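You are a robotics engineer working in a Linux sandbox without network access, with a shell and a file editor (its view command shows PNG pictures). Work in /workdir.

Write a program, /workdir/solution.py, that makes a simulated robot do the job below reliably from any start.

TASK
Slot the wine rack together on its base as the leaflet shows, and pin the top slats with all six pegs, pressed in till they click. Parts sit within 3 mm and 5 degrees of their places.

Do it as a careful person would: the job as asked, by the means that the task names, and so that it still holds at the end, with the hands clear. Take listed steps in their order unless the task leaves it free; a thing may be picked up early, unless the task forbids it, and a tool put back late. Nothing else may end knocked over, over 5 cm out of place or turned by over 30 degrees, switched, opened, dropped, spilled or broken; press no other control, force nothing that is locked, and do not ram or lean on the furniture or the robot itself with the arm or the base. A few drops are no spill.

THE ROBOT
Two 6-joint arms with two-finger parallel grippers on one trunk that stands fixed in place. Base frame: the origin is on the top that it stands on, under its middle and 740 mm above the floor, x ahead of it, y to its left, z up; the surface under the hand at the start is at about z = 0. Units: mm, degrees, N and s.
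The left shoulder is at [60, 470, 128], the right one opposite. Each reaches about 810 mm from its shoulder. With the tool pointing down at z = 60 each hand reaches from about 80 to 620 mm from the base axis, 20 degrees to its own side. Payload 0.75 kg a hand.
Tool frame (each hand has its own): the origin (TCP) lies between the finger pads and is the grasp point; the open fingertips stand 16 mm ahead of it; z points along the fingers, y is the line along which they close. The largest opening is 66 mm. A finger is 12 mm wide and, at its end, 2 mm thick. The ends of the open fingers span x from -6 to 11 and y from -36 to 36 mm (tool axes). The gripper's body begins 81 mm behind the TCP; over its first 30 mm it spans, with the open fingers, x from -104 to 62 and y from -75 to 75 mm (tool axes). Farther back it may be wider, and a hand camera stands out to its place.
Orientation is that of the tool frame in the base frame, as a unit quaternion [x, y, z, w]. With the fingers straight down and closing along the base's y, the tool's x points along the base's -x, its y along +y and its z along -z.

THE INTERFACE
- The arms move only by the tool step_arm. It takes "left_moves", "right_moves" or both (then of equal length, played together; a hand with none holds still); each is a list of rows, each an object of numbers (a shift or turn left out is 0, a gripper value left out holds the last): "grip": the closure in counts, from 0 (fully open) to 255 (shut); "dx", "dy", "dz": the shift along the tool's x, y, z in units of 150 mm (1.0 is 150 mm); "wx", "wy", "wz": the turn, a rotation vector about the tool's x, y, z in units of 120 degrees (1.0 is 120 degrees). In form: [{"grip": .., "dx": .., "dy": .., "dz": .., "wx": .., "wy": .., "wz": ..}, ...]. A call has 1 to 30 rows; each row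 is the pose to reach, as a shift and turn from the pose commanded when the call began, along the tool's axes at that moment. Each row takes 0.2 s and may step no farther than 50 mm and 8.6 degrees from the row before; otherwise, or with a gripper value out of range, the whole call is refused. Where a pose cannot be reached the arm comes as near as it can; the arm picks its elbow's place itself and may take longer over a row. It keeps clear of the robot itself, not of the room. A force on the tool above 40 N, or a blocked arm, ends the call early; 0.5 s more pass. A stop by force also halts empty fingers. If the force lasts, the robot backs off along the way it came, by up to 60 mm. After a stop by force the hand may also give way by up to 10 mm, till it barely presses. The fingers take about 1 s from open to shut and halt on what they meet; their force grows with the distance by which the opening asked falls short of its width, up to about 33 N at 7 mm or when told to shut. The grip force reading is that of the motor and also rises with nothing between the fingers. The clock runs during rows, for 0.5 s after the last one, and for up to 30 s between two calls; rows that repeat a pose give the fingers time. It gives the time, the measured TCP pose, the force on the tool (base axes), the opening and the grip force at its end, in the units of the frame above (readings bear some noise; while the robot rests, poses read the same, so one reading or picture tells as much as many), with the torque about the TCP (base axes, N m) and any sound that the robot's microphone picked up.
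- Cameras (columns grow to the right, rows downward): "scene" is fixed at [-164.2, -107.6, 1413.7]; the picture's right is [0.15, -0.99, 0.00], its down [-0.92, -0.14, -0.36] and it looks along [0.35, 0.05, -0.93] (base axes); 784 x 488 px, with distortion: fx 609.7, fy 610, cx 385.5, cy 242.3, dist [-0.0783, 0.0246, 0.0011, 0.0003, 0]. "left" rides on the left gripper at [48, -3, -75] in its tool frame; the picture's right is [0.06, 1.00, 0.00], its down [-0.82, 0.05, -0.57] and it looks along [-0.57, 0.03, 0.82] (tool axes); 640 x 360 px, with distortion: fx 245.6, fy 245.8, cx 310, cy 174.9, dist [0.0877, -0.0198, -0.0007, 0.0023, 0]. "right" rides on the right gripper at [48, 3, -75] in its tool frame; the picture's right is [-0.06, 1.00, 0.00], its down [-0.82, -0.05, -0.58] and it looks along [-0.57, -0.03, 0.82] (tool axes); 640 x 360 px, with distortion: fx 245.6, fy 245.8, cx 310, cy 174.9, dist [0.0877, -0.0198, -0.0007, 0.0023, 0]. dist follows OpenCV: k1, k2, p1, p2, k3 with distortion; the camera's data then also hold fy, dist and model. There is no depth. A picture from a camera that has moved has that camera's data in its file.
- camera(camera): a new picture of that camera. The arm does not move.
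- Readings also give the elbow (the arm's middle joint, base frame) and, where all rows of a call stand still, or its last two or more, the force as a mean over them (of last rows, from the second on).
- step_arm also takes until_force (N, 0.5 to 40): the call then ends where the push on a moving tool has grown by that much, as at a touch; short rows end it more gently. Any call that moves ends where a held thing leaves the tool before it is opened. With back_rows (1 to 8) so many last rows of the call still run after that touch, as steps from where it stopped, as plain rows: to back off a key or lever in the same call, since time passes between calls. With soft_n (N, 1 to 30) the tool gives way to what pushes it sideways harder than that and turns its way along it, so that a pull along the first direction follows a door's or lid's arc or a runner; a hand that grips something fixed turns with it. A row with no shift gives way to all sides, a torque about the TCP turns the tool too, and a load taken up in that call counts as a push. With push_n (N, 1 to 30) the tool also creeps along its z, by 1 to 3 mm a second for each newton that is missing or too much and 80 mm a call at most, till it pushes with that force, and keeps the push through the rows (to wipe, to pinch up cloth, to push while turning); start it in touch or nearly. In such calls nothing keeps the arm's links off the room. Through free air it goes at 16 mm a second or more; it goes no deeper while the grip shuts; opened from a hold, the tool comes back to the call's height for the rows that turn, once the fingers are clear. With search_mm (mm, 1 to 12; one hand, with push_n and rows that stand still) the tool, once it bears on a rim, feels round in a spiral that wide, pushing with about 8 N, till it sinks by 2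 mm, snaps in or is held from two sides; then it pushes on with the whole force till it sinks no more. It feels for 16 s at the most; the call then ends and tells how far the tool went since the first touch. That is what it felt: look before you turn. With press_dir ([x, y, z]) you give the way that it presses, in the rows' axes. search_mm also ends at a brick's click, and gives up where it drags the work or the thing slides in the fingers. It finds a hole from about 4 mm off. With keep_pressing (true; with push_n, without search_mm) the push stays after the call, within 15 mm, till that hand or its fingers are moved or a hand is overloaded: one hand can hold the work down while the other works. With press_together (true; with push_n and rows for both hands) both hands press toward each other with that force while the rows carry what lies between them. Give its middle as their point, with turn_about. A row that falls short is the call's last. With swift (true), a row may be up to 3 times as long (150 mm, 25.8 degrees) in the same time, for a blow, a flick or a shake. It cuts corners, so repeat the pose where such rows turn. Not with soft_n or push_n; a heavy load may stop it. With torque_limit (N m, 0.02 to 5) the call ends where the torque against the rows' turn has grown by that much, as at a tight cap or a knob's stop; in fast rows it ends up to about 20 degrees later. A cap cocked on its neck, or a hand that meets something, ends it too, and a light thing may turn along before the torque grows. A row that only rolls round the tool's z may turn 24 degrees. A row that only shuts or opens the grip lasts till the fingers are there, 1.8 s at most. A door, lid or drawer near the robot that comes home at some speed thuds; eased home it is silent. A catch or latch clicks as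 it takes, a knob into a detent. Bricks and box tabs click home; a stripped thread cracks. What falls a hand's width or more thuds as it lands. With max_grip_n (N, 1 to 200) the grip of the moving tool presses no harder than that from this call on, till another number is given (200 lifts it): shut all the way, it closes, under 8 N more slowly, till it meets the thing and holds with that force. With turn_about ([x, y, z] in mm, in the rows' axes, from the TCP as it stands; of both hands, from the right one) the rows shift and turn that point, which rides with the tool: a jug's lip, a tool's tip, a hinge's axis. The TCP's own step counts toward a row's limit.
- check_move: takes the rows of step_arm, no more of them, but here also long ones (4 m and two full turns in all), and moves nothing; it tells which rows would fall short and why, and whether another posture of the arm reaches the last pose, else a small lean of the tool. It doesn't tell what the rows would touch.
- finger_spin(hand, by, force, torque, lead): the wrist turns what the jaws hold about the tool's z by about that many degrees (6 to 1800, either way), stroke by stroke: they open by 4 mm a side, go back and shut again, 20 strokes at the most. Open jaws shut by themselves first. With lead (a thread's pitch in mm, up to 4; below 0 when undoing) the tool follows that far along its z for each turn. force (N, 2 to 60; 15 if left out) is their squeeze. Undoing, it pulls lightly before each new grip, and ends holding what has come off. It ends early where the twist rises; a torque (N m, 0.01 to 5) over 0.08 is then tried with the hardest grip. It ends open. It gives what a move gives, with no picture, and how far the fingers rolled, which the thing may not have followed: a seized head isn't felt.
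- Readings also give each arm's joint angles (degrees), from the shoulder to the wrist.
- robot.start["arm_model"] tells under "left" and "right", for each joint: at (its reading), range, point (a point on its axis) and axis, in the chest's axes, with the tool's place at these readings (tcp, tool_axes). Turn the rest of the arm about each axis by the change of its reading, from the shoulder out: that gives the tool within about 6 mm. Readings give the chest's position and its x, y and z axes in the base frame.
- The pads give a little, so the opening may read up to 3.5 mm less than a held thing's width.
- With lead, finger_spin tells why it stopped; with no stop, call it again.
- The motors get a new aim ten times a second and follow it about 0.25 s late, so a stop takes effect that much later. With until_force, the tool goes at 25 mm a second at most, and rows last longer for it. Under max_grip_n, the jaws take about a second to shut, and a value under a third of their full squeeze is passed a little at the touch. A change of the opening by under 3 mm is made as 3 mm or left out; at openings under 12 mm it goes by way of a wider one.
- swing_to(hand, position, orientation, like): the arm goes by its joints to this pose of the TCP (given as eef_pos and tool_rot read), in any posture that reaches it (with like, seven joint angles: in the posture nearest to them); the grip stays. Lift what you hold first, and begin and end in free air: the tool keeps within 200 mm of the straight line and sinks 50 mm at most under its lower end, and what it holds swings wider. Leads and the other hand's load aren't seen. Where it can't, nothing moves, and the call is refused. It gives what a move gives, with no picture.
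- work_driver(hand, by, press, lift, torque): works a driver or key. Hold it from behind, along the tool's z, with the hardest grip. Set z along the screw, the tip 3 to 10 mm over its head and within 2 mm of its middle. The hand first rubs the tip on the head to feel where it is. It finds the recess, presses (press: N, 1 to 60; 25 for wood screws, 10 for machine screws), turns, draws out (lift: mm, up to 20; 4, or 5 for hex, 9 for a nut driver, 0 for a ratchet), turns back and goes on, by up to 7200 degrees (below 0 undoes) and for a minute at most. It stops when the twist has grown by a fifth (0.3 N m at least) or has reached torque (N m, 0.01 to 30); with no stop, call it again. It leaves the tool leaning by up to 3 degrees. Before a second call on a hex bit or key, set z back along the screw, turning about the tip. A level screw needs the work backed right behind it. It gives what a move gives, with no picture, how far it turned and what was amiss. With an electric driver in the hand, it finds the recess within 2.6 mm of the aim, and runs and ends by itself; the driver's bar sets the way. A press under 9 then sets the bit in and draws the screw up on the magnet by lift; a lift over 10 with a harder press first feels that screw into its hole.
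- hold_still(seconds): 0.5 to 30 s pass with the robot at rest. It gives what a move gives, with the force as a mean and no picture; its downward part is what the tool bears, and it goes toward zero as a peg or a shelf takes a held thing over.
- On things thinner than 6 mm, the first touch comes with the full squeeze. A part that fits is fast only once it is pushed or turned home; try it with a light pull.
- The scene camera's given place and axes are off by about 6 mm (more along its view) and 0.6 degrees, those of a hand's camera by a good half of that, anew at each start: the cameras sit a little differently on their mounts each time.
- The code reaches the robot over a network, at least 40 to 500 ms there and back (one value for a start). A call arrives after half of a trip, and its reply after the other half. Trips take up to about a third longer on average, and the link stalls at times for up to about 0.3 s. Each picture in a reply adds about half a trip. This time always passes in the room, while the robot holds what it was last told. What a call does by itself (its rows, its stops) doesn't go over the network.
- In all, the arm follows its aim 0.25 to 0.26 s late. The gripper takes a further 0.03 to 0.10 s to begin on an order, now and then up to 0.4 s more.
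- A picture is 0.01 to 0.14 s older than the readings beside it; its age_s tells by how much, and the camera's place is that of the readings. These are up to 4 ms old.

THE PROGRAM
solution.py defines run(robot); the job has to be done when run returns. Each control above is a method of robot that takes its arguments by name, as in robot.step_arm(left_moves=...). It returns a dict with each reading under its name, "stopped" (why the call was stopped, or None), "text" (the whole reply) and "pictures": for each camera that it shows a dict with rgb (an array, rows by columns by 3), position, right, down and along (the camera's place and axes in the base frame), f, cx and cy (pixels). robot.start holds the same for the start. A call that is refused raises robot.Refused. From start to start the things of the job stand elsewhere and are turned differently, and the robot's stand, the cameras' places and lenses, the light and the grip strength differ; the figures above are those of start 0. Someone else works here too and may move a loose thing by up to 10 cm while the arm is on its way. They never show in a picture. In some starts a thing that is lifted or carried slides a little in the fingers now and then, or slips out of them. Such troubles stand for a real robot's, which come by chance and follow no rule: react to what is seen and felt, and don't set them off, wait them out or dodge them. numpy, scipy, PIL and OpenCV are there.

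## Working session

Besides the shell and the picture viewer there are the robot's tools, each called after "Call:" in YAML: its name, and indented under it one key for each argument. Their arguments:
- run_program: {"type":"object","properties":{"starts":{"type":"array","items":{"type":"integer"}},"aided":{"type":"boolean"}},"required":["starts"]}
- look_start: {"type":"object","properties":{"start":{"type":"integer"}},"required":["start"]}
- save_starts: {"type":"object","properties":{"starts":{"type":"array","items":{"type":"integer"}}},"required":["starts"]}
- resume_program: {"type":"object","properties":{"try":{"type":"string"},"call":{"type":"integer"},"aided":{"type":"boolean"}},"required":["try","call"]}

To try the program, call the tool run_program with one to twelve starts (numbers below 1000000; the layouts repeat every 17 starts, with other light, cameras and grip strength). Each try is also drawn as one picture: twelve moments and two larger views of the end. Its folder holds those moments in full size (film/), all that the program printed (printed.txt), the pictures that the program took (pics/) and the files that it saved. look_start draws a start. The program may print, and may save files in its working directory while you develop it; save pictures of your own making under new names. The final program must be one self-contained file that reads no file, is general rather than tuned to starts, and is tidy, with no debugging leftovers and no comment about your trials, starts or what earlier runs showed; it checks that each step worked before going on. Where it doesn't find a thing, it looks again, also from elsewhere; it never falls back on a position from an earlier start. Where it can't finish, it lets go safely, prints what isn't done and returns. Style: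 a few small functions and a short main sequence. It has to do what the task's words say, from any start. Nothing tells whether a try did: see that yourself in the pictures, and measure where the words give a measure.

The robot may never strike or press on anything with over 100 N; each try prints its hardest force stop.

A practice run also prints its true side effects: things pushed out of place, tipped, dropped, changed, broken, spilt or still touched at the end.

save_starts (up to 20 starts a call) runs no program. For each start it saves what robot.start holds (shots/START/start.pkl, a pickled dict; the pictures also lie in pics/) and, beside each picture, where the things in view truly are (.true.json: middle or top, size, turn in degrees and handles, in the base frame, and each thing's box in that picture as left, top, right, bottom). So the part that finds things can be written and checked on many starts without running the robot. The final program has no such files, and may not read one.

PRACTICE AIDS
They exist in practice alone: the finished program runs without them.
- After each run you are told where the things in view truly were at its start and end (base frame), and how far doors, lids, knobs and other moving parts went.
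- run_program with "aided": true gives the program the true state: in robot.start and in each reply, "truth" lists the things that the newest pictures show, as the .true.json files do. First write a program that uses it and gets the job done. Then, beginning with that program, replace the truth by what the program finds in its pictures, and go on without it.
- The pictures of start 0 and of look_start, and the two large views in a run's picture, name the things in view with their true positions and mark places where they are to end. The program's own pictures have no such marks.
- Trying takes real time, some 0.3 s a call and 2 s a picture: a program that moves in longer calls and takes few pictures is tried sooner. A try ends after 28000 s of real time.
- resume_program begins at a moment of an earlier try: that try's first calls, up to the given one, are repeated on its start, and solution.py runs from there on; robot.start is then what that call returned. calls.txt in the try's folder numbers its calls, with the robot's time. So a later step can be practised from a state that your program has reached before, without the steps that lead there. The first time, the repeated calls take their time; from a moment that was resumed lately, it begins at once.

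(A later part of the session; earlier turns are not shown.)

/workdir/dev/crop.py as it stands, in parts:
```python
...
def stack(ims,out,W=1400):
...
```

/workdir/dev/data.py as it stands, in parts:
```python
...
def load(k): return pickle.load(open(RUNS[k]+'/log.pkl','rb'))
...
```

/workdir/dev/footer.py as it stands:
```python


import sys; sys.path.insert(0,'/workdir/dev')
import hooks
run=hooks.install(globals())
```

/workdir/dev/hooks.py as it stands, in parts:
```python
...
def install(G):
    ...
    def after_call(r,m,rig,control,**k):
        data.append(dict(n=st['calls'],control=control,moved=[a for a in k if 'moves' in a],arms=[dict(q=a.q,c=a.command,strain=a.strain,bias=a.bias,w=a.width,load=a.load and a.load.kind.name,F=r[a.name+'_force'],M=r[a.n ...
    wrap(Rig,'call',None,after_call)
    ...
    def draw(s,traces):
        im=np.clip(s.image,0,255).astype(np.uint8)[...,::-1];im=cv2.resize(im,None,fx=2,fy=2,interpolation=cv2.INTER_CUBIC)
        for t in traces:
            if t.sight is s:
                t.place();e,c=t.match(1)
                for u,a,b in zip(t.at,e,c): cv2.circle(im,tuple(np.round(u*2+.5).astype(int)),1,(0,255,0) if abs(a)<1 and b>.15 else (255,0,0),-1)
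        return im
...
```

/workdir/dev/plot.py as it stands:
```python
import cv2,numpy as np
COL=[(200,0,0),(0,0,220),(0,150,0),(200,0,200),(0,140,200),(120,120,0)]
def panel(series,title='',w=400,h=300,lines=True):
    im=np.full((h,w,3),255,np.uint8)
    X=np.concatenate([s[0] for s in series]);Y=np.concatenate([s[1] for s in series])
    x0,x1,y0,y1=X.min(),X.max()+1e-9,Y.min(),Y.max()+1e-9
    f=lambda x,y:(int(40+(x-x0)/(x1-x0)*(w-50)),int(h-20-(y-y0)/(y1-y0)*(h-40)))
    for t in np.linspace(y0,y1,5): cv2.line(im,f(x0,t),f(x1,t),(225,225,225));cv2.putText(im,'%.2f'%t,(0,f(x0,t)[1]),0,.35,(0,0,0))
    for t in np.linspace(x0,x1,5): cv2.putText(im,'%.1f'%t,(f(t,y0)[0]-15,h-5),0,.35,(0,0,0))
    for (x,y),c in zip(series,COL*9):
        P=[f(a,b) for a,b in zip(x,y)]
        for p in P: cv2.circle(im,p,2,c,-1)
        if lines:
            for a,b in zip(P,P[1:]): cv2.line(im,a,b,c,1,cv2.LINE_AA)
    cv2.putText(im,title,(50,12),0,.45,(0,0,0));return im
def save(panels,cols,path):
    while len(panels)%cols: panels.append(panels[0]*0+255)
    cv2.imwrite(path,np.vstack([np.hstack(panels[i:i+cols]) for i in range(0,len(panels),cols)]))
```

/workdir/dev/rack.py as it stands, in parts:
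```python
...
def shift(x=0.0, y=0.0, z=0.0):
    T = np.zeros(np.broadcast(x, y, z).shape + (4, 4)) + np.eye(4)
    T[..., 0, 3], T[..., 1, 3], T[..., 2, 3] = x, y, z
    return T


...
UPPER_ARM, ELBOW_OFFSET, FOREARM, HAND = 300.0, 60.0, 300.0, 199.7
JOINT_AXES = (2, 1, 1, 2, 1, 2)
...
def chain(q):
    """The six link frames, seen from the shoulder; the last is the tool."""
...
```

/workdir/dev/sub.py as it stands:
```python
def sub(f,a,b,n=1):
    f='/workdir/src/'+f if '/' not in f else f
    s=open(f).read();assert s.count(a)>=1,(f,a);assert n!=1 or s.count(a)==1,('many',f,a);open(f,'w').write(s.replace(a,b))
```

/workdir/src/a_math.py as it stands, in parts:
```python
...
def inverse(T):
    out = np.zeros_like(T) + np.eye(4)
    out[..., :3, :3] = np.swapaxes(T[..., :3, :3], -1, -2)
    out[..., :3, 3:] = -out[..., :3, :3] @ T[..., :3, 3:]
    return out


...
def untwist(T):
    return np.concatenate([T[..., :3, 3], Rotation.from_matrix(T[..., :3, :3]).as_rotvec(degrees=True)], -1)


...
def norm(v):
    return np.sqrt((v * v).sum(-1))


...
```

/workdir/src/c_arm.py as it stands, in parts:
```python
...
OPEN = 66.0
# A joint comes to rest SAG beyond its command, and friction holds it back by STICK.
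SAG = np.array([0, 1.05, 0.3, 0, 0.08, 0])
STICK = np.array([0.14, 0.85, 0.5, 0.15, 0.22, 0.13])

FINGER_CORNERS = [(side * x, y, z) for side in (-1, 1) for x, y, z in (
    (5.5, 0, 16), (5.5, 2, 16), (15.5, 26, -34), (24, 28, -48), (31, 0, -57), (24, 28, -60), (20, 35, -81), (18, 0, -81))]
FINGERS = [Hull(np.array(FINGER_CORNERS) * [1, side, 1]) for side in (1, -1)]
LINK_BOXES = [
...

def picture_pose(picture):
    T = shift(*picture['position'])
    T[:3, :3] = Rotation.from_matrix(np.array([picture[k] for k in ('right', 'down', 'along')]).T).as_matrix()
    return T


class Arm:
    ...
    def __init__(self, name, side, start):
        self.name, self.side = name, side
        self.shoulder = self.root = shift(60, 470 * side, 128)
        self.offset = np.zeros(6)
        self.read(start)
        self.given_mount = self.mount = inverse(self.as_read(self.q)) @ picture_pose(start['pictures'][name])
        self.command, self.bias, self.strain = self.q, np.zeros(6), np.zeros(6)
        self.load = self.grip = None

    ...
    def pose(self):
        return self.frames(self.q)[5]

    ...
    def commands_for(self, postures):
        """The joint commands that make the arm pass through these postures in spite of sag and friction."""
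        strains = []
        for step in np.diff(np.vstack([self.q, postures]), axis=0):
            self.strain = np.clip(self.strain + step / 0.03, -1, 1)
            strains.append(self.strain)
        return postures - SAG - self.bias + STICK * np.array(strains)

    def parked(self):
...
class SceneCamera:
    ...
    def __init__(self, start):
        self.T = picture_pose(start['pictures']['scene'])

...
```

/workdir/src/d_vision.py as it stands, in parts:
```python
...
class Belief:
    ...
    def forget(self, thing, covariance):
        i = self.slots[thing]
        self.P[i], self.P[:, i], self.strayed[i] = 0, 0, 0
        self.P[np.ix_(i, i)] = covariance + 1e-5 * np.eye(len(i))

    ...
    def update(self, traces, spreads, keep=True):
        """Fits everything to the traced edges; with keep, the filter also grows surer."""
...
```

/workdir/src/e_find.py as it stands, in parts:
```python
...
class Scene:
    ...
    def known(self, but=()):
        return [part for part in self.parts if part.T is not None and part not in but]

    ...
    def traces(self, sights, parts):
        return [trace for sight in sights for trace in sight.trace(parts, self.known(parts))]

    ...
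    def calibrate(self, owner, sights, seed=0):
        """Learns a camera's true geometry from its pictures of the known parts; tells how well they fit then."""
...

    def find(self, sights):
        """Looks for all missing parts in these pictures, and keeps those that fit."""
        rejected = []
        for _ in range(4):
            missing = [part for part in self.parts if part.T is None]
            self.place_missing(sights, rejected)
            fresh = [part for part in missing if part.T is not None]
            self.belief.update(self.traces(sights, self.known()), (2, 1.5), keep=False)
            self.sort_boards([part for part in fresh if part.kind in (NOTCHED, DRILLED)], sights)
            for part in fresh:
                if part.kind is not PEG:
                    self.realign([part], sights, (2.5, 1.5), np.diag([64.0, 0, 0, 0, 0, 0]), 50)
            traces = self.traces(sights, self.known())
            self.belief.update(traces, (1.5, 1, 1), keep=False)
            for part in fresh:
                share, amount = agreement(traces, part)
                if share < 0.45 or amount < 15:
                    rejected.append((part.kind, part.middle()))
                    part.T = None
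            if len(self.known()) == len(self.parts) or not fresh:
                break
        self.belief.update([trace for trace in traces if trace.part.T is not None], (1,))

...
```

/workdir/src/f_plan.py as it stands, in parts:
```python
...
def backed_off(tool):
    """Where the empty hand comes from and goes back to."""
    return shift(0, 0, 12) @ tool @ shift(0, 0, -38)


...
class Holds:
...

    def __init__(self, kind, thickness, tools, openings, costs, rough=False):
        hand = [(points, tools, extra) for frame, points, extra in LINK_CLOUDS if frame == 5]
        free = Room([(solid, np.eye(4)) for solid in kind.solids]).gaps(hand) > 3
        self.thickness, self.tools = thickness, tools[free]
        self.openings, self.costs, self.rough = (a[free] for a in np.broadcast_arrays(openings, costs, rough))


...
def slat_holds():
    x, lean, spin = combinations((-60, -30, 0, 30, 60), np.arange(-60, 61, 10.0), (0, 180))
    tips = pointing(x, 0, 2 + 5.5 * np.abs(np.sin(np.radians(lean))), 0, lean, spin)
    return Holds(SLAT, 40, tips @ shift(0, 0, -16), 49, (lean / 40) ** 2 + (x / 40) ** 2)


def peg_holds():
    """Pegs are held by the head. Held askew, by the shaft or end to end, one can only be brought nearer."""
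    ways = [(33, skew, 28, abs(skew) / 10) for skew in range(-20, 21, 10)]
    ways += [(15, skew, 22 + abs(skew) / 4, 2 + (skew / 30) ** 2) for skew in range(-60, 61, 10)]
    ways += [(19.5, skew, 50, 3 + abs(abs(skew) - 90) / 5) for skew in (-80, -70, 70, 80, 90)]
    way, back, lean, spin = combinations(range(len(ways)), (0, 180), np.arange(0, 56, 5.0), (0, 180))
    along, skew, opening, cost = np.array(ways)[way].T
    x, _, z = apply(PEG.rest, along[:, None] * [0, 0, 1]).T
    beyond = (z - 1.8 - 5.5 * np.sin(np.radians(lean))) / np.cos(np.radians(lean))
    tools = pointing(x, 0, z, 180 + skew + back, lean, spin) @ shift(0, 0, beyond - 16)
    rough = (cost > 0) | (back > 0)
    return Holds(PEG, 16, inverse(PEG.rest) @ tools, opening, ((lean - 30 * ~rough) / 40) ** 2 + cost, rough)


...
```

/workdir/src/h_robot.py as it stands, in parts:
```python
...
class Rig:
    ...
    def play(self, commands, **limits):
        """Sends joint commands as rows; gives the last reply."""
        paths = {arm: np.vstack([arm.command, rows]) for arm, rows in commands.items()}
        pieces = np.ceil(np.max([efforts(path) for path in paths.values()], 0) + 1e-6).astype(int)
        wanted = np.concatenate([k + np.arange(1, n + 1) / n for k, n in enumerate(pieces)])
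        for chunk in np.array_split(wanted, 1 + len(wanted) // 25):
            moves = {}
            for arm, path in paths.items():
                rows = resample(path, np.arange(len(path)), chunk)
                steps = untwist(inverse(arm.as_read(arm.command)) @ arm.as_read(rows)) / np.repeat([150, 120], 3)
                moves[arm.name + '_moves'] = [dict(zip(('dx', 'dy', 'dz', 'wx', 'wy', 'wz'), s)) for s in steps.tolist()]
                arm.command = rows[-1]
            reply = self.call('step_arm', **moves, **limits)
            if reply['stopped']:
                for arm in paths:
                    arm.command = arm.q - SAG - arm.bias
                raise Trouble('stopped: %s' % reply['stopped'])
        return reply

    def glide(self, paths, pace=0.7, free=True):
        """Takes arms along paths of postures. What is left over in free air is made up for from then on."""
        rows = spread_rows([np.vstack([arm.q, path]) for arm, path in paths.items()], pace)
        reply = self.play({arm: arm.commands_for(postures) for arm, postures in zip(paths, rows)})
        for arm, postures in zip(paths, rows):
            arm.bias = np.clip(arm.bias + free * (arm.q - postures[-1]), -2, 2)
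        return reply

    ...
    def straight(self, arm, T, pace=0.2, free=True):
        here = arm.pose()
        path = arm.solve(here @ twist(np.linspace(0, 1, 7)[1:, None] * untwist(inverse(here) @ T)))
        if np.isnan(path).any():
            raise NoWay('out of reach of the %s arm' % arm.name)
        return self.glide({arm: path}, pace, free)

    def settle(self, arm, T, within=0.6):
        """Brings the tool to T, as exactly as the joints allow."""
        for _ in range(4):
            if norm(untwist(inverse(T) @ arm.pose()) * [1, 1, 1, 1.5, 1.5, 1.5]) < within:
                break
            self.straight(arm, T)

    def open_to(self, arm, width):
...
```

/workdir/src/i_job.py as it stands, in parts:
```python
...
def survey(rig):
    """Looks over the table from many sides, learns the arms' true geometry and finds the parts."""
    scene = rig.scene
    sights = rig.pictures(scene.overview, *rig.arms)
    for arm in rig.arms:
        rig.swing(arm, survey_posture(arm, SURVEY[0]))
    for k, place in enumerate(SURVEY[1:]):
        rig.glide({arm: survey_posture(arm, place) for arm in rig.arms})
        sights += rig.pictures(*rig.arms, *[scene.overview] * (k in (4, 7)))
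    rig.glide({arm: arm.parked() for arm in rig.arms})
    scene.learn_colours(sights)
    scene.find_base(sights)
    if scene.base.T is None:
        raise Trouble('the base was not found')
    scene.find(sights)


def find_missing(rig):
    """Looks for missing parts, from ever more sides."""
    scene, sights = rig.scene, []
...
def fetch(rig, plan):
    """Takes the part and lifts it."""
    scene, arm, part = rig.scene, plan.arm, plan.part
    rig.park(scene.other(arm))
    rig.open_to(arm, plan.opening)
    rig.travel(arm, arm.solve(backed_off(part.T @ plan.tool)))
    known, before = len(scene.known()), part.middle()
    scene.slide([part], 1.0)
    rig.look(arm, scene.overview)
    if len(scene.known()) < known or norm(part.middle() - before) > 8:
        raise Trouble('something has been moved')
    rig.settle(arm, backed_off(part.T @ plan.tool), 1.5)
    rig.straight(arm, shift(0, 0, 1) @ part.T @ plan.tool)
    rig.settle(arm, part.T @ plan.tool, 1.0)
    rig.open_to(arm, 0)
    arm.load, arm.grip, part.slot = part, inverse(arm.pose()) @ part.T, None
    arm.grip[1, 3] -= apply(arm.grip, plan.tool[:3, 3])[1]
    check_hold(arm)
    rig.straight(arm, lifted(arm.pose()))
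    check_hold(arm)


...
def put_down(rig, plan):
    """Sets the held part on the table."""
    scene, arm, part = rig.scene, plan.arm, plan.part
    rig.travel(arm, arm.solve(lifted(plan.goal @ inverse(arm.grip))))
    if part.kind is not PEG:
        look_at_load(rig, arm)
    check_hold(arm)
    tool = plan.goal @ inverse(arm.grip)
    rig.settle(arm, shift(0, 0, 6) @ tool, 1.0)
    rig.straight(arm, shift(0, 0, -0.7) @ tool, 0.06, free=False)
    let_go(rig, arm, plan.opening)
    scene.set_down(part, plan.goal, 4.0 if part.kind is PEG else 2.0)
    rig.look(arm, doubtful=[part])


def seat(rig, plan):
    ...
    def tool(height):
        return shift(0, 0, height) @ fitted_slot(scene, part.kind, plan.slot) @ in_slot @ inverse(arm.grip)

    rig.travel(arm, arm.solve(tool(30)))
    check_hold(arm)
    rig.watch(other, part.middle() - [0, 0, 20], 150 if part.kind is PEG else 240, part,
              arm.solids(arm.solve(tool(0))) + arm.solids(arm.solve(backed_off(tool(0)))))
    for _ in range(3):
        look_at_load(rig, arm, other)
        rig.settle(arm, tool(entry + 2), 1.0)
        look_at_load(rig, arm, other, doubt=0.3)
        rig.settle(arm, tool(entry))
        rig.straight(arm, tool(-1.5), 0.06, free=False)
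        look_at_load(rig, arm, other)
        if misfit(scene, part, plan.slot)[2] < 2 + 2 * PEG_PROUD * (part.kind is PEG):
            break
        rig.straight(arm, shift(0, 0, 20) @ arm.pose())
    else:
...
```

```bash
cd /workdir; cat runs/012_start2/log.txt
```

```text
[143 271s]   travel l [265.3 440.6 318.2] err [-4.5  0.1  6.8]
[144 276s]   travel r [ 266.6 -442.   312.6] err [-2.2  0.3  3.1]
[145 277s]   grip r 28 -> 28.0
[146 281s]   travel r [ 428.3 -560.    54.4] err [-1.7  0.  -0.8]
[147 283s] 45 0 6 at [-0.3 -1.   5.3] F [ 0.4 -0.9  1.9] [1.3 0.  1.2] c-q [-0.  -0.3  0.3  0.4 -0.2 -0.4]
[148 284s] 45 0 2 at [-0.3 -0.6  2.6] F [-0.1 -1.8  5.1] [1.2 0.7 1.1] c-q [ 0.2  0.1 -0.   0.1 -0.  -0. ]
[149 286s] 45 0 -1 at [ 0.2 -0.7  2.6] F [-9.9  2.4 10. ] [1.  2.4 0.7] c-q [ 0.2  0.5 -1.   0.2 -0.2 -0.3]
[150 287s] 45 0 -4 at [ 0.6 -0.8  2.2] F [-13.6   2.2  16.5] [1.2 3.8 1.1] c-q [ 0.2  0.8 -0.8  0.4 -0.5 -0.8]
[151 289s] 45 0 -8 at [ 1.  -0.9  2.2] F [-14.    0.7  21. ] [2.1 5.  2.3] c-q [ 0.2  1.2 -0.3  0.5 -1.1 -1.1]
[152 290s] 45 0 -14 at [ 0.8 -1.   1.9] F [-15.3  -1.6  30.9] [3.3 6.4 3. ] c-q [ 0.5  2.2 -0.1 -0.1 -1.5 -0.9]
[154 294s]   travel r [ 430.5 -561.    56.4] err [ 0.5 -1.  -0.4]
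[155 296s] 25 0 6 at [-1.   0.1  5.8] F [ 0.1 -1.4  1.9] [0.8 0.5 1. ] c-q [ 0.  -0.1  0.2  0.7 -0.4 -0.2]
[156 298s] 25 0 2 at [-0.7 -0.8  1.6] F [ 0.4 -0.2  3.2] [0.9 1.  0.9] c-q [ 0.  -0.3  0.2  0.2 -0.4  0.2]
[157 299s] 25 0 -1 at [-0.5 -0.9  1.3] F [-4.8 -3.9 14.6] [0.4 2.1 1.3] c-q [ 0.3  0.2  0.1  0.2 -0.5 -0.1]
[158 301s] 25 0 -4 at [-0.5 -0.8  1.2] F [-8.  -2.4 19.3] [1.  3.4 1.3] c-q [ 0.4  0.5  0.3  0.3 -1.  -0.2]
[159 302s] 25 0 -8 at [ 0.2 -1.3  1.2] F [-10.9  -4.5  25.9] [3.  7.5 2.6] c-q [ 0.5  1.1  0.3  0.1 -1.2 -0.5]
[161 306s]   travel r [ 430.8 -560.6   56.5] err [ 0.8 -0.6  0.5]
[162 308s] 0 0 6 at [-0.7 -0.2  5.9] F [ 1.  -0.6  1.7] [0.5 1.3 0.2] c-q [ 0.2 -0.1 -0.  -0.1 -0.1  0. ]
[163 310s] 0 0 2 at [-0.9  1.1  1.1] F [0.5 0.2 2. ] [0.  1.3 0.2] c-q [ 0.1 -0.1 -0.2  0.   0.1  0.2]
[164 311s] 0 0 -1 at [ 0.7 -0.5 -0.2] F [-3.   0.6  1.4] [0.6 1.4 0. ] c-q [-0.1 -0.1 -0.8 -0.2 -0.1  0.3]
[165 312s] 0 0 -4 at [ 1.8 -0.7 -0.2] F [ 0.1 -0.5 18.6] [1.6 5.2 0.3] c-q [ 0.2  0.3  0.3 -0.2 -0.3  0.4]
[166 314s] 0 0 -8 at [ 1.9 -0.8 -0.4] F [-2.3 -0.8 22.9] [2.2 6.8 0. ] c-q [ 0.2  0.9  0.3 -0.2 -0.5  0.4]
[169 324s]   travel r [ 431.4 -559.5   56.5] err [1.4 0.5 0.5]
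[170 326s] 0 180 6 at [0.1 0.  5.7] F [ 0.6 -0.1  1.7] [ 0.9  1.6 -0.2] c-q [-0.3 -0.3  0.3  0.2 -0.4 -0.1]
[171 327s] 0 180 2 at [-0.7  0.6  1.3] F [ 0.3 -0.2  3. ] [0.3 1.7 0.2] c-q [-0.2 -0.2  0.   0.  -0.2  0. ]
[172 329s] 0 180 -1 at [-0.9  0.4 -0.3] F [-0.7  1.1  6.9] [1.6 0.5 0.2] c-q [-0.2  0.  -0.1 -0.2 -0.3 -0.1]
[173 330s] 0 180 -4 at [-0.8  0.3 -0.4] F [-9.6  3.  10.7] [-0.2 -0.9  0.3] c-q [-0.1  0.4 -0.4 -0.2 -0.8 -0.2]
[174 332s] 0 180 -8 at [ 0.1 -0.3 -0.5] F [-5.3  1.2 22.9] [3.7 5.9 0.5] c-q [-0.1  0.8  0.4 -0.2 -1.2  0. ]
[176 336s]   travel r [ 429.3 -559.8   55.1] err [-0.7  0.2 -1.7]
[177 338s] 25 180 6 at [-0.8 -0.1  5.9] F [-0.1 -0.1  2.4] [1.1 1.1 0.9] c-q [-0.2 -0.2  0.2  0.5 -0.4 -0.3]
[178 339s] 25 180 2 at [-1.6 -0.1  1.5] F [0.5 0.4 1.8] [0.9 0.6 0.6] c-q [-0.1 -0.1  0.   0.4 -0.3 -0.2]
[179 341s] 25 180 -1 at [ 0.7 -0.8 -0.5] F [-3.7  1.3  1.6] [0.7 1.2 0.8] c-q [ 0.2 -0.3 -0.5  0.3 -0.4 -0.1]
[180 342s] 25 180 -4 at [ 1.5 -1.  -1.5] F [-0.1 -4.2 11.1] [1.5 2.7 1.7] c-q [ 0.2  0.   0.5  0.1 -0.5  0. ]
[181 344s] 25 180 -8 at [ 1.6 -1.2 -1.6] F [-2.9 -3.8 17.1] [2.6 3.7 1.8] c-q [ 0.4  0.5  0.5 -0.1 -0.9  0. ]
[182 345s] 25 180 -14 at [ 1.9 -1.4 -1.9] F [-10.4  -4.8  33.3] [5.3 7.6 3.7] c-q [ 0.5  1.4  0.4 -0.1 -1.4 -0.3]
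[184 349s]   travel r [ 429.2 -560.6   53.9] err [-0.8 -0.6 -1.3]
[185 351s] 45 180 6 at [-0.9 -0.5  5.2] F [ 0. -1.  2.] [1.  0.2 0.8] c-q [-0.1 -0.  -0.2  0.1  0.2  0. ]
[186 352s] 45 180 2 at [ 0.9 -1.5  2.6] F [-4.6  1.9  0.7] [-0.4  0.1  0.4] c-q [ 0.1 -0.2 -0.5  0.4  0.2 -0.3]
[187 354s] 45 180 -1 at [-0.2 -0.1 -1.2] F [ 0.9 -0.7  1.9] [1.  0.1 1.3] c-q [ 0.  -0.1  0.2  0.5 -0.1 -0.5]
[188 355s] 45 180 -4 at [-0.3  0.  -2.2] F [-3.5 -0.1  8.2] [0.4 0.4 0.6] c-q [-0.2  0.2  0.1  0.4 -0.3 -0.2]
[189 357s] 45 180 -8 at [ 0.  -0.2 -2.4] F [-5.8  0.1 14.8] [1.4 1.8 1.6] c-q [-0.1  0.7  0.1  0.4 -0.7 -0.6]
[190 359s] 45 180 -14 at [ 0.1 -0.6 -2.7] F [-11.4  -3.3  23.9] [4.9 3.9 3.8] c-q [ 0.4  1.5 -0.1  0.1 -1.2 -0.7]
```

```bash
cd /workdir; cat > dev/a6.py <<'E'
import pickle,sys,glob,numpy as np
from rack import *
from plot import *
np.set_printoptions(precision=2,suppress=True,linewidth=200)
def levers(q,d=100):
    F=chain(q);p=(F[5]@shift(0,0,d-HAND))[...,:3,3]
    return np.stack([-np.cross(f[...,:3,ax],p-f[...,:3,3])[...,2] for f,ax in zip(F,JOINT_AXES)],-1)/100
rows=[]
for run in sys.argv[1:]:
    D=pickle.load(open(run+'/data.pkl','rb'))
    for a,b in zip(D,D[1:]):
        for k,n in enumerate(('left_moves','right_moves')):
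            A,B=a['arms'][k],b['arms'][k]
            if n in b['moved'] and np.abs(A['c']-B['c']).max()>0 and B['F'][2]<4 and chain(B['q'])[5][2,3]+128>25:
                rows.append((B['q'],B['q']-A['q'],B['c']-B['q'],B['strain'],np.full(6,k)))
q,dq,e,s,k=map(np.array,zip(*rows));g=levers(q);P=[]
for j in range(6):
    ok=(np.abs(dq[:,j])>1)&(np.sign(dq[:,j])==s[:,j]);ser=[]
    for sg in (1,-1):
        m=ok&(s[:,j]==sg);x=g[m,j];A=np.c_[x*0+1,x];co=np.linalg.lstsq(A,e[m,j],rcond=None)[0]
        print(j,sg,m.sum(),co,'sd %.2f'%np.std(e[m,j]-A@co));ser.append((x+(j==0)*q[m,0],e[m,j]))
    P.append(panel(ser,'joint %d'%j,lines=False))
save(P,3,'/tmp/p.png')
E
python3 dev/a6.py runs/008_start1 runs/008_start2 runs/010_start2 runs/012_start2
```

```text
0 1 41 [0.17 0.  ] sd 0.14
0 -1 47 [-0.19  0.  ] sd 0.11
1 1 56 [ 0.42 -0.15] sd 0.15
1 -1 53 [-0.11 -0.49] sd 0.17
2 1 53 [ 0.64 -0.2 ] sd 0.21
2 -1 57 [-1.05  0.11] sd 0.26
3 1 48 [ 0.14 -0.64] sd 0.17
3 -1 49 [-0.15 -0.21] sd 0.13
4 1 52 [ 0.29 -0.34] sd 0.22
4 -1 65 [-0.24 -0.17] sd 0.18
5 1 54 [0.21 0.  ] sd 0.20
5 -1 53 [-0.23  0.  ] sd 0.23
```

View /tmp/p.png

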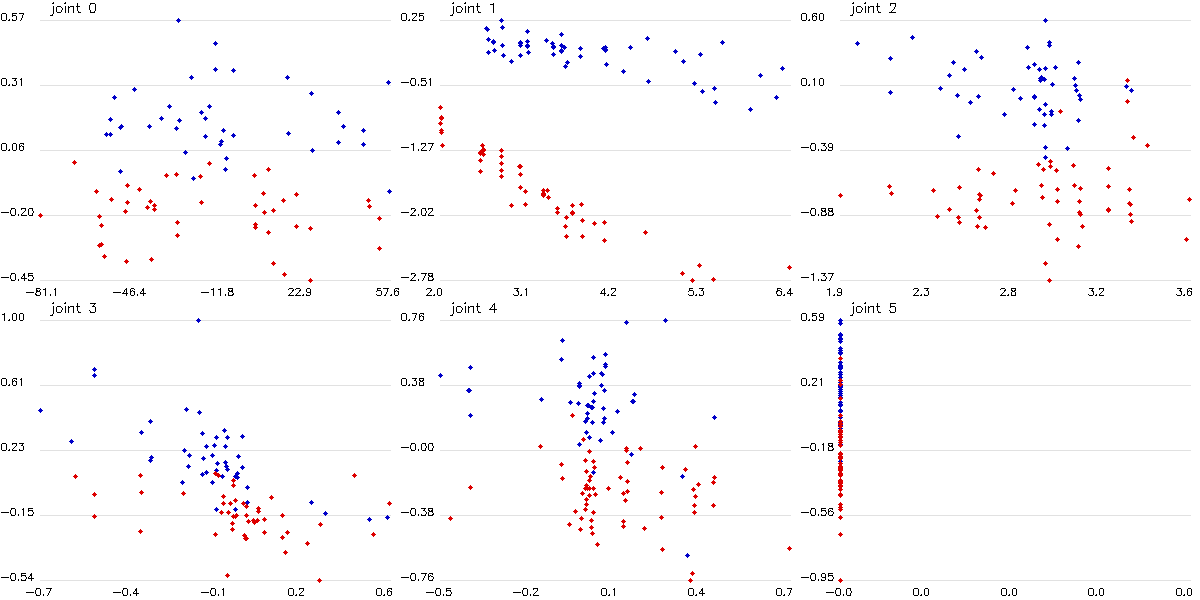

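```bash
cd /workdir; cat > dev/a7.py <<'E'
import pickle,sys,glob,numpy as np
from rack import *
from plot import *
np.set_printoptions(precision=2,suppress=True,linewidth=200)
def jac(q):
    F=chain(q);p=F[5][:3,3];J=np.zeros((6,6))
    for k,(f,ax) in enumerate(zip(F,JOINT_AXES)):
        a=f[:3,ax];J[:3,k]=np.cross(a,p-f[:3,3])/1000;J[3:,k]=a
    return J
R=pickle.load(open('runs/012_start2/rec.pkl','rb'))
R=[r for r in R if r[5][2]>6]
e=np.array([r[4]-r[3] for r in R]);t=np.array([-jac(r[3]).T@np.r_[r[5],r[6]] for r in R]);t0=np.array([-jac(r[3]).T@np.r_[r[5],0,0,0] for r in R])
save([panel([(e[:,j],t[:,j]),(e[:,j],t0[:,j])],'joint %d tau over c-q'%j,lines=False) for j in range(6)],3,'/tmp/p.png')
E
python3 dev/a7.py
```

```text
(no output)
```

View /tmp/p.png

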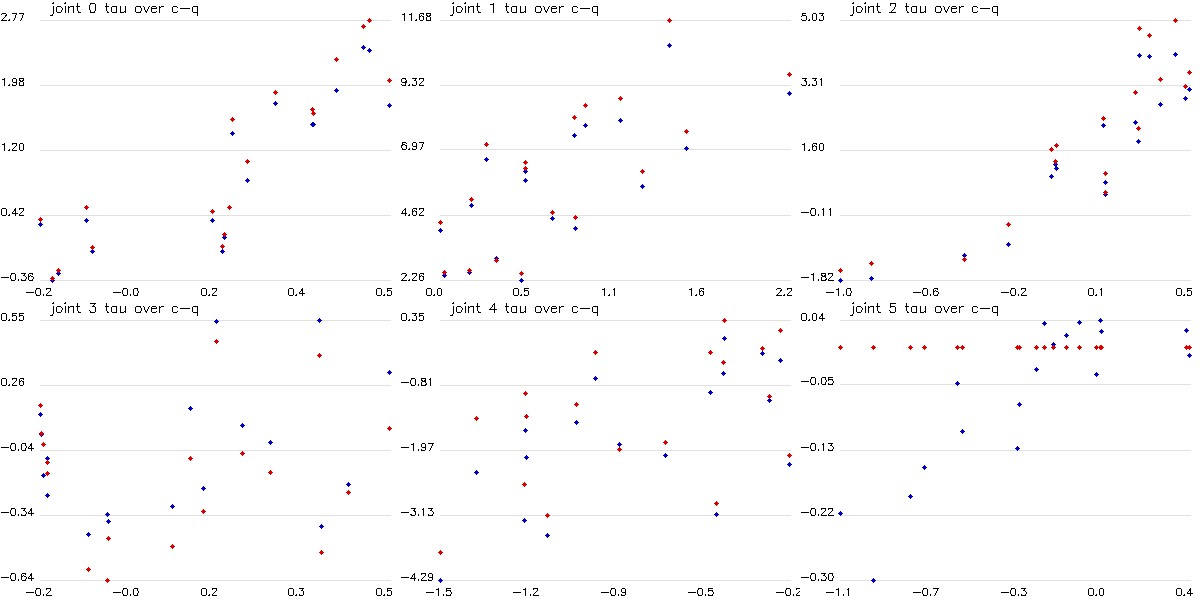

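```bash
cd /workdir/dev; cat > e1.py <<'E'
from sub import sub
sub('c_arm.py','''# A joint comes to rest SAG beyond its command, and friction holds it back by STICK.
SAG = np.array([0, 1.05, 0.3, 0, 0.08, 0])
STICK = np.array([0.14, 0.85, 0.5, 0.15, 0.22, 0.13])

FINGER_CORNERS = [(side * x, y, z) for side in (-1, 1) for x, y, z in (
    (5.5, 0, 16), (5.5, 2, 16), (15.5, 26, -34), (24, 28, -48), (31, 0, -57), (24, 28, -60), (20, 35, -81), (18, 0, -81))]
''','''# A joint comes to rest SAG beyond its command, and friction holds it back by STICK. Both have a fixed part
# and a part for each 100 mm of the lever by which the hand's weight acts on the joint.
SAG = np.array([[0, -0.15, 0.33, 0, 0, 0], [0, 0.32, 0, 0.42, 0.25, 0]])
STICK = np.array([[0.16, 0.25, 0.37, 0.13, 0.22, 0.15], [0, 0.17, 0, 0, 0, 0]])
STIFFNESS = np.array([5.0, 4.6, 4.3, 1.9, 2.6, 0.25])  # N m for a degree
NEGLIGIBLE = np.array([0.045, 0.045, 0.06, 0.15, 0.1, 0.25])

TIP_X, TIP_WIDTH = 3.2, 12.4
FINGER_CORNERS = [(TIP_X * (z > 0) + side * x, y, z) for side in (-1, 1) for x, y, z in (
    (TIP_WIDTH / 2, 0, 16), (TIP_WIDTH / 2, 2, 16), (16.5, 26, -34), (24, 28, -48), (31, 0, -57), (24, 28, -60),
    (20, 35, -81), (18, 0, -81))]
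''')
sub('c_arm.py','''def picture_pose(picture):''','''def joint_torques(q, along, force):
    """What a force on the hand, this far from the wrist, does to each joint (N m)."""
    F = chain(q)
    point = (F[5] @ shift(0, 0, along - HAND))[..., :3, 3]
    return np.stack([np.cross(f[..., :3, axis], point - f[..., :3, 3]) @ force / 1000
                     for f, axis in zip(F, JOINT_AXES)], -1)


def lag(q, ways):
    """How far the joints are commanded beyond q to get there, each moving one way or the other or not at all."""
    levers = joint_torques(q, 100, [0, 0, -10])
    return ways * (STICK[0] + STICK[1] * levers) - SAG[0] - SAG[1] * levers


def picture_pose(picture):''')
sub('c_arm.py','''        self.command, self.bias, self.strain = self.q, np.zeros(6), np.zeros(6)''','''        self.command, self.bias, self.ways = self.q, np.zeros(6), np.zeros(6)''')
sub('c_arm.py','''        strains = []
        for step in np.diff(np.vstack([self.q, postures]), axis=0):
            self.strain = np.clip(self.strain + step / 0.03, -1, 1)
            strains.append(self.strain)
        return postures - SAG - self.bias + STICK * np.array(strains)
''','''        drift, ways = 0, []
        for step in np.diff(np.vstack([self.q, postures]), axis=0):
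            drift = np.clip(drift + step / NEGLIGIBLE, -1, 1)
            ways.append(np.round(0.55 * drift))
        self.ways = ways[-1]
        return postures + lag(postures, np.array(ways)) - self.bias
''')
sub('h_robot.py','''arm.command = arm.q - SAG - arm.bias''','''arm.command = arm.q + lag(arm.q, 0)''')
sub('h_robot.py','''            arm.bias = np.clip(arm.bias + free * (arm.q - postures[-1]), -2, 2)''','''            arm.bias = np.clip(0.85 * arm.bias + 0.4 * free * np.abs(arm.ways) * (arm.q - postures[-1]), -0.4, 0.4)''')
sub('h_robot.py','''    def settle(self, arm, T, within=0.6):
        """Brings the tool to T, as exactly as the joints allow."""
        for _ in range(4):
            if norm(untwist(inverse(T) @ arm.pose()) * [1, 1, 1, 1.5, 1.5, 1.5]) < within:
                break
            self.straight(arm, T)
''','''    def settle(self, arm, T, within=0.7, free=True):
        """Brings the tool to T as exactly as the joints allow; height and turn matter less."""
        for _ in range(5):
            here = arm.pose()
            error = np.r_[here[:3, 3] - T[:3, 3], untwist(inverse(T) @ here)[3:]]
            if norm(error * [1, 1, 0.4, 0.6, 0.6, 0.6]) < within:
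                break
            self.straight(arm, T, free=free)
''')
sub('f_plan.py','''    def __init__(self, kind, thickness, tools, openings, costs, rough=False):
        hand =''','''    def __init__(self, kind, thickness, tools, openings, costs, rough=False):
        tools = tools @ shift(-TIP_X)
        hand =''')
sub('f_plan.py','2 + 5.5 * np.abs(np.sin','2 + TIP_WIDTH / 2 * np.abs(np.sin')
sub('f_plan.py','z - 1.8 - 5.5 * np.sin','z - 1.5 - TIP_WIDTH / 2 * np.sin')
sub('i_job.py','''    rig.straight(arm, shift(0, 0, 1) @ part.T @ plan.tool)
    rig.settle(arm, part.T @ plan.tool, 1.0)
''','''    rig.straight(arm, shift(0, 0, 0.5) @ part.T @ plan.tool, free=False)
    rig.settle(arm, part.T @ plan.tool, 1.2, free=False)
''')
sub('i_job.py','rig.settle(arm, backed_off(part.T @ plan.tool), 1.5)','rig.settle(arm, backed_off(part.T @ plan.tool), 2.0)')
sub('i_job.py','rig.settle(arm, shift(0, 0, 6) @ tool, 1.0)','rig.settle(arm, shift(0, 0, 6) @ tool, 1.5)')
sub('i_job.py','rig.settle(arm, tool(entry + 2), 1.0)','rig.settle(arm, tool(entry + 4), 1.5)')
sub('../dev/hooks.py','strain=a.strain','strain=a.ways')
sub('e_find.py','''    def find(self, sights):''','''    def recalibrate_overview(self, sights):
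        self.belief.forget(self.overview, np.diag(self.overview.DOUBT ** 2) / 4)
        overviews = [sight for sight in sights if sight.owner is self.overview]
        self.calibrate(self.overview, overviews[-1:])
        self.belief.update(self.traces(overviews, self.known()), (1,))

    def find(self, sights):''')
sub('i_job.py','''    scene.find(sights)


def find_missing''','''    scene.find(sights)
    scene.recalibrate_overview(sights)


def find_missing''')
E
cat sub.py; python3 e1.py; cd ..; echo '{"stop_at":"peg"}' > dev/cfg.json; python3 build.py; python3 build.py dev/footer.py; python3 -c "import solution"
```

```text
def sub(f,a,b,n=1):
    f='/workdir/src/'+f if '/' not in f else f
    s=open(f).read();assert s.count(a)>=1,(f,a);assert n!=1 or s.count(a)==1,('many',f,a);open(f,'w').write(s.replace(a,b))
```

Call:
run_program:
  starts: [1,2,3,4]
  aided: true

```text
start 1: the program ran to its end; ended at 814 s after 407 calls; force stops 0; side effects: none; picture: runs/013_start1/film.png
truly, at the start (base frame, mm): wine rack base middle [370.0, 142.0, 18.0], turned -88.0 degrees; scalloped rail middle [236.0, 435.0, 28.0], turned -90.0 degrees; scalloped rail middle [275.0, 420.0, 28.0], turned -90.0 degrees; notched side board middle [149.0, -32.0, 38.0], turned -84.0 degrees; notched side board middle [237.0, -75.0, 38.0], turned -79.0 degrees; scalloped rail middle [432.0, 405.0, 28.0], turned 101.0 degrees; scalloped rail middle [346.0, 416.0, 28.0], turned -76.0 degrees; drilled side board middle [331.0, -76.0, 38.0], turned -98.0 degrees; drilled side board middle [398.0, -96.0, 38.0], turned -104.0 degrees; top slat middle [177.0, 273.0, 6.0], turned -84.0 degrees; top slat middle [512.0, 491.0, 6.0], turned 87.0 degrees;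 top slat middle [336.0, -287.0, 6.0], turned 167.0 degrees; oak peg middle [245.0, 222.0, 6.0], turned -153.0 degrees; oak peg middle [628.0, 50.0, 6.0], turned -124.0 degrees; oak peg middle [507.0, 27.0, 6.0], turned 80.0 degrees; oak peg middle [610.0, 6.0, 6.0], turned -56.0 degrees
truly, at the end (base frame, mm): wine rack base middle [370.0, 142.0, 18.0], turned -88.0 degrees; scalloped rail middle [428.0, 143.0, 148.0], turned -88.0 degrees; scalloped rail middle [312.0, 140.0, 148.0], turned -88.0 degrees; notched side board middle [367.0, 247.0, 98.0], turned 2.0 degrees; notched side board middle [373.0, 37.0, 98.0], turned 2.0 degrees; scalloped rail middle [312.0, 140.0, 48.0], turned 92.0 degrees; scalloped rail middle [428.0, 144.0, 48.0], turned -88.0 degrees; drilled side board middle [367.0, 246.0, 198.0], turned 2.0 degrees; drilled side board middle [373.0, 36.0, 198.0], turned -178.0 degrees; top slat middle [425.0, 143.0, 239.0], turned 92.0 degrees; top slat middle [314.0, 140.0, 239.0], turned -88.0 degrees; top slat middle [370.0, 141.0, 239.0], turned -88.0 degrees; oak peg middle [228.0, 100.0, 6.0], turned -53.0 degrees; oak peg middle [113.0, 246.0, 6.0], turned 31.0 degrees; oak peg middle [119.0, 140.0, 6.0], turned 127.0 degrees; oak peg middle [116.0, 106.0, 6.0], turned -131.0 degrees
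calls 407 clock 812.8 cpu 56
home n2 d3 d4 n5 r6 r7 r8 r9 s10 s11 s12

start 2: the program ran to its end; ended at 140 s after 65 calls; force stops 0; side effects: rack rail3 is still touched; picture: runs/013_start2/film.png
truly, at the start (base frame, mm): wine rack base middle [360.0, 68.0, 18.0], turned -98.0 degrees; scalloped rail middle [104.0, 320.0, 28.0], turned -168.0 degrees; scalloped rail middle [270.0, 395.0, 28.0], turned -94.0 degrees; notched side board middle [193.0, -167.0, 38.0], turned -99.0 degrees; notched side board middle [281.0, -167.0, 38.0], turned -95.0 degrees; scalloped rail middle [337.0, 386.0, 28.0], turned -94.0 degrees; scalloped rail middle [418.0, 417.0, 28.0], turned 104.0 degrees; drilled side board middle [347.0, -156.0, 38.0], turned -97.0 degrees; drilled side board middle [400.0, -160.0, 38.0], turned -90.0 degrees; top slat middle [121.0, 142.0, 6.0], turned -111.0 degrees; top slat middle [502.0, 390.0, 6.0], turned -93.0 degrees; top slat middle [337.0, -394.0, 6.0], turned 133.0 degrees; oak peg middle [480.0, -307.0, 6.0], turned 78.0 degrees; oak peg middle [557.0, -211.0, 6.0], turned 95.0 degrees; oak peg middle [491.0, -32.0, 6.0], turned 160.0 degrees; oak peg middle [513.0, 122.0, 6.0], turned 25.0 degrees
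truly, at the end (base frame, mm): wine rack base middle [360.0, 68.0, 18.0], turned -98.0 degrees; scalloped rail middle [104.0, 320.0, 28.0], turned -168.0 degrees; scalloped rail middle [270.0, 395.0, 28.0], turned -94.0 degrees; notched side board middle [193.0, -167.0, 38.0], turned -99.0 degrees; notched side board middle [281.0, -167.0, 38.0], turned -95.0 degrees; scalloped rail middle [337.0, 386.0, 28.0], turned -94.0 degrees; scalloped rail middle [304.0, 76.0, 64.0], turned 82.0 degrees; drilled side board middle [347.0, -156.0, 38.0], turned -97.0 degrees; drilled side board middle [400.0, -160.0, 38.0], turned -90.0 degrees; top slat middle [121.0, 142.0, 6.0], turned -111.0 degrees; top slat middle [502.0, 390.0, 6.0], turned -93.0 degrees; top slat middle [337.0, -394.0, 6.0], turned 133.0 degrees; oak peg middle [557.0, -211.0, 6.0], turned 95.0 degrees; oak peg middle [491.0, -32.0, 6.0], turned 160.0 degrees; oak peg middle [384.0, 283.0, 6.0], turned -47.0 degrees; oak peg middle [648.0, -4.0, 6.0], turned -133.0 degrees
,draw(s,tr),[cv2.IMWRITE_JPEG_QUALITY,85])
                                                                             ~~~~^^^^^^
  File "/workdir/dev/hooks.py", line 50, in draw
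    t.place();e,c=t.match(1)
    ~~~~~~~^^
  File "solution.py", line 512, in place
    self.A = inverse(self.sight.T) @ self.part.T
             ~~~~~~~~~~~~~~~~~~~~~~^~~~~~~~~~~~~
ValueError: matmul: Input operand 1 does not have enough dimensions (has 0, gufunc core with signature (n?,k),(k,m?)->(n?,m?) requires 1)

calls 65 clock 139.3 cpu 30
home

start 3: the program ran to its end; ended at 149 s after 86 calls; force stops 0; side effects: rack rail3 is still touched; picture: runs/013_start3/film.png
truly, at the start (base frame, mm): wine rack base middle [382.0, -26.0, 18.0], turned 103.0 degrees; scalloped rail middle [237.0, 272.0, 28.0], turned -90.0 degrees; scalloped rail middle [304.0, 253.0, 28.0], turned 106.0 degrees; notched side board middle [132.0, -228.0, 38.0], turned -69.0 degrees; notched side board middle [244.0, -227.0, 38.0], turned -93.0 degrees; scalloped rail middle [142.0, 269.0, 28.0], turned -102.0 degrees; scalloped rail middle [398.0, 361.0, 28.0], turned -96.0 degrees; drilled side board middle [345.0, -260.0, 38.0], turned -90.0 degrees; drilled side board middle [400.0, -260.0, 38.0], turned -90.0 degrees; top slat middle [158.0, 4.0, 6.0], turned 129.0 degrees; top slat middle [479.0, 309.0, 6.0], turned -81.0 degrees; top slat middle [287.0, -491.0, 6.0], turned -144.0 degrees; oak peg middle [554.0, -390.0, 6.0], turned -27.0 degrees; oak peg middle [601.0, -392.0, 6.0], turned -2.0 degrees; oak peg middle [581.0, 4.0, 6.0], turned 50.0 degrees; oak peg middle [525.0, -84.0, 6.0], turned -90.0 degrees
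truly, at the end (base frame, mm): wine rack base middle [382.0, -25.0, 18.0], turned 103.0 degrees; scalloped rail middle [237.0, 272.0, 28.0], turned -90.0 degrees; scalloped rail middle [304.0, 253.0, 28.0], turned 106.0 degrees; notched side board middle [132.0, -228.0, 38.0], turned -69.0 degrees; notched side board middle [244.0, -227.0, 38.0], turned -93.0 degrees; scalloped rail middle [142.0, 269.0, 28.0], turned -102.0 degrees; scalloped rail middle [328.0, -38.0, 56.0], turned -76.0 degrees; drilled side board middle [345.0, -260.0, 38.0], turned -90.0 degrees; drilled side board middle [400.0, -260.0, 38.0], turned -90.0 degrees; top slat middle [158.0, 4.0, 6.0], turned 129.0 degrees; top slat middle [479.0, 309.0, 6.0], turned -81.0 degrees; top slat middle [287.0, -491.0, 6.0], turned -144.0 degrees; oak peg middle [554.0, -390.0, 6.0], turned -27.0 degrees; oak peg middle [601.0, -392.0, 6.0], turned -2.0 degrees; oak peg middle [183.0, 93.0, 6.0], turned -178.0 degrees; oak peg middle [485.0, -405.0, 6.0], turned -35.0 degrees
,draw(s,tr),[cv2.IMWRITE_JPEG_QUALITY,85])
                                                                             ~~~~^^^^^^
  File "/workdir/dev/hooks.py", line 50, in draw
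    t.place();e,c=t.match(1)
    ~~~~~~~^^
  File "solution.py", line 512, in place
    self.A = inverse(self.sight.T) @ self.part.T
             ~~~~~~~~~~~~~~~~~~~~~~^~~~~~~~~~~~~
ValueError: matmul: Input operand 1 does not have enough dimensions (has 0, gufunc core with signature (n?,k),(k,m?)->(n?,m?) requires 1)

calls 86 clock 148.9 cpu 26
home

start 4: the program ran to its end; ended at 188 s after 111 calls; force stops 0; side effects: rack rail1 is still touched; picture: runs/013_start4/film.png
truly, at the start (base frame, mm): wine rack base middle [357.0, 5.0, 18.0], turned -94.0 degrees; scalloped rail middle [188.0, 327.0, 28.0], turned -92.0 degrees; scalloped rail middle [514.0, 320.0, 28.0], turned 92.0 degrees; notched side board middle [107.0, -198.0, 38.0], turned -75.0 degrees; notched side board middle [237.0, -240.0, 38.0], turned -117.0 degrees; scalloped rail middle [283.0, 277.0, 28.0], turned -76.0 degrees; scalloped rail middle [380.0, 274.0, 28.0], turned -93.0 degrees; drilled side board middle [357.0, -229.0, 38.0], turned -83.0 degrees; drilled side board middle [403.0, -244.0, 38.0], turned -88.0 degrees; top slat middle [207.0, 44.0, 6.0], turned -89.0 degrees; top slat middle [432.0, 281.0, 6.0], turned -91.0 degrees; top slat middle [293.0, -410.0, 6.0], turned -164.0 degrees; oak peg middle [554.0, -274.0, 6.0], turned 83.0 degrees; oak peg middle [617.0, -398.0, 6.0], turned -47.0 degrees; oak peg middle [578.0, -126.0, 6.0], turned -121.0 degrees; oak peg middle [578.0, -16.0, 6.0], turned -19.0 degrees
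truly, at the end (base frame, mm): wine rack base middle [357.0, 5.0, 18.0], turned -94.0 degrees; scalloped rail middle [188.0, 327.0, 28.0], turned -92.0 degrees; scalloped rail middle [299.0, 9.0, 74.0], turned 86.0 degrees; notched side board middle [107.0, -198.0, 38.0], turned -75.0 degrees; notched side board middle [237.0, -240.0, 38.0], turned -117.0 degrees; scalloped rail middle [283.0, 277.0, 28.0], turned -76.0 degrees; scalloped rail middle [380.0, 274.0, 28.0], turned -93.0 degrees; drilled side board middle [357.0, -229.0, 38.0], turned -83.0 degrees; drilled side board middle [403.0, -244.0, 38.0], turned -88.0 degrees; top slat middle [144.0, 21.0, 6.0], turned -65.0 degrees; top slat middle [432.0, 281.0, 6.0], turned -91.0 degrees; top slat middle [293.0, -410.0, 6.0], turned -164.0 degrees; oak peg middle [617.0, -398.0, 6.0], turned -47.0 degrees; oak peg middle [578.0, -126.0, 6.0], turned -121.0 degrees; oak peg middle [465.0, -375.0, 6.0], turned 54.0 degrees; oak peg middle [499.0, -126.0, 7.0], turned 23.0 degrees
,draw(s,tr),[cv2.IMWRITE_JPEG_QUALITY,85])
                                                                             ~~~~^^^^^^
  File "/workdir/dev/hooks.py", line 50, in draw
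    t.place();e,c=t.match(1)
    ~~~~~~~^^
  File "solution.py", line 512, in place
    self.A = inverse(self.sight.T) @ self.part.T
             ~~~~~~~~~~~~~~~~~~~~~~^~~~~~~~~~~~~
ValueError: matmul: Input operand 1 does not have enough dimensions (has 0, gufunc core with signature (n?,k),(k,m?)->(n?,m?) requires 1)

calls 111 clock 188.3 cpu 31
home
```

```bash
cd /workdir; sed -i 's/            if t.sight is s:/            if t.sight is s and t.part.T is not None:/' dev/hooks.py; for k in 2 3 4; do echo == $k; grep -v "^ \|^Trace\|^Value" runs/013_start$k/log.txt | grep -v "straight\|grip" | tail -14 | cut -c1-330; done
```

```text
== 2
[43 98s]   look l:0.69 s:0.83 | 
[47 109s]   travel l [387.1 293.7  51.7] err [ 1.  -0.5  1.5]
[52 117s]   look l:0.78 | p15 [1.3 0.6 0.1] 0.59/53
[52 117s] CARRY left r9 [418.9 417.7  28. ] -> [302.6  76.   47.8] slot cost 2.3 lean 0/0 at [-3.2 -0.  39. ] cpu 29
[53 121s]   travel l [420.4 414.   90.5] err [ 0.8 -0.6  1.5]
[55 121s]   look l:0.90 s:0.81 | 
[59 132s]   travel l [301.6  74.2  90.9] err [-0.6  1.1  1.2]
[60 137s]   watch r [396.1 -11.  146.8] 
[62 137s]   chase p17
[62 137s]   look l:0.77 r:0.82 | r9 [0.7 0.4 1. ] 0.80/302 ; p17 [-0.5 -1.  -0. ] 0.28/44 ; inhand [ 0.2  0.7 -0.1  0.7  0.1 -0.1] ; feet [ 0.6 -0.2 31.7  0.6  1.2 32.1]
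[65 139s]   chase p17
[65 139s]   look l:0.71 r:0.84 | r9 [-0.2  0.2 -0.2] 0.77/309 ; p17 LOST(0.32/47) ; inhand [ 0.5  0.4 -0.1  0.8  0.2 -0. ] ; feet [-0.5 -0.5 16.  -0.5 -0.8 16.7]
[65 139s] Traceback (most recent call last):

== 3
[58 107s]   travel r [536.1 -81.6  65.3] err [-0.2 -0.1 -2.7]
[60 107s]   look r:0.72 s:0.84 | 
[65 117s]   travel r [ 440.5 -391.2   47. ] err [ 0.1  0.7 -1.1]
[70 124s]   look r:0.70 | p19 [-1.5 -0.5  0. ] 0.72/69
[70 124s] CARRY left r6 [403.6 362.1  28. ] -> [333.3 -39.4  47.9] slot cost 2.5 lean 10/10 at [-3.2 -0.  39.6] cpu 25
[71 127s]   travel r [ 281.9 -447.   312.6] err [0.1 0.  1.4]
[73 131s]   travel l [403.2 367.7  89.2] err [-0.7  2.2  0.2]
[75 131s]   look l:0.80 s:0.82 | 
[82 143s]   travel l [336.2 -42.1  93.4] err [2.1 0.4 4.1]
[84 149s]   watch r [ 233.  -104.1  149.9] 
[86 149s]   chase r6
[86 149s]   look l:0.73 r:0.68 | r6 LOST(0.16/256)
[86 149s] Traceback (most recent call last):

== 4
[87 148s]   look r:0.66 s:0.78 | 
[93 160s]   travel r [ 473.6 -393.5   50.7] err [1.2 2.1 0.9]
[98 166s]   look r:0.73 | p19 [-1.1  0.  -0. ] 0.76/46
[98 166s] CARRY left r7 [518.8 316.7  28. ] -> [300.9   5.2  47.9] slot cost 2.3 lean 10/10 at [-3.2 -0.  39.6] cpu 30
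[99 170s]   travel r [ 270.8 -444.8  313.4] err [ 0.4 -0.9  2.4]
[101 174s]   travel l [517.6 320.6  87.5] err [-1.1  0.5 -1.5]
[103 174s]   look l:0.76 s:0.76 | p15 [ 0. -0. -0.] 0.45/26 ; p17 [-0.  0. -0.] 0.45/26
[107 183s]   travel l [301.6  -0.3  87.8] err [ 1.  -0.9 -1.8]
[109 188s]   watch r [398.2 -84.4 147.2] 
[111 188s]   chase p15
[111 188s]   chase p18
[111 188s]   look l:0.76 r:0.77 | r7 [0.3 0.8 0.5] 0.80/330 ; p15 [ 1.1  0.6 -0.1] 0.26/18 ; p18 LOST(0.31/17) ; inhand [ 2.1  0.5 -0.9  0.8 -0.   0.1] ; feet [ 0.3  0.8 25.9  0.3 -0.3 26.7]
[111 188s] Traceback (most recent call last):
```

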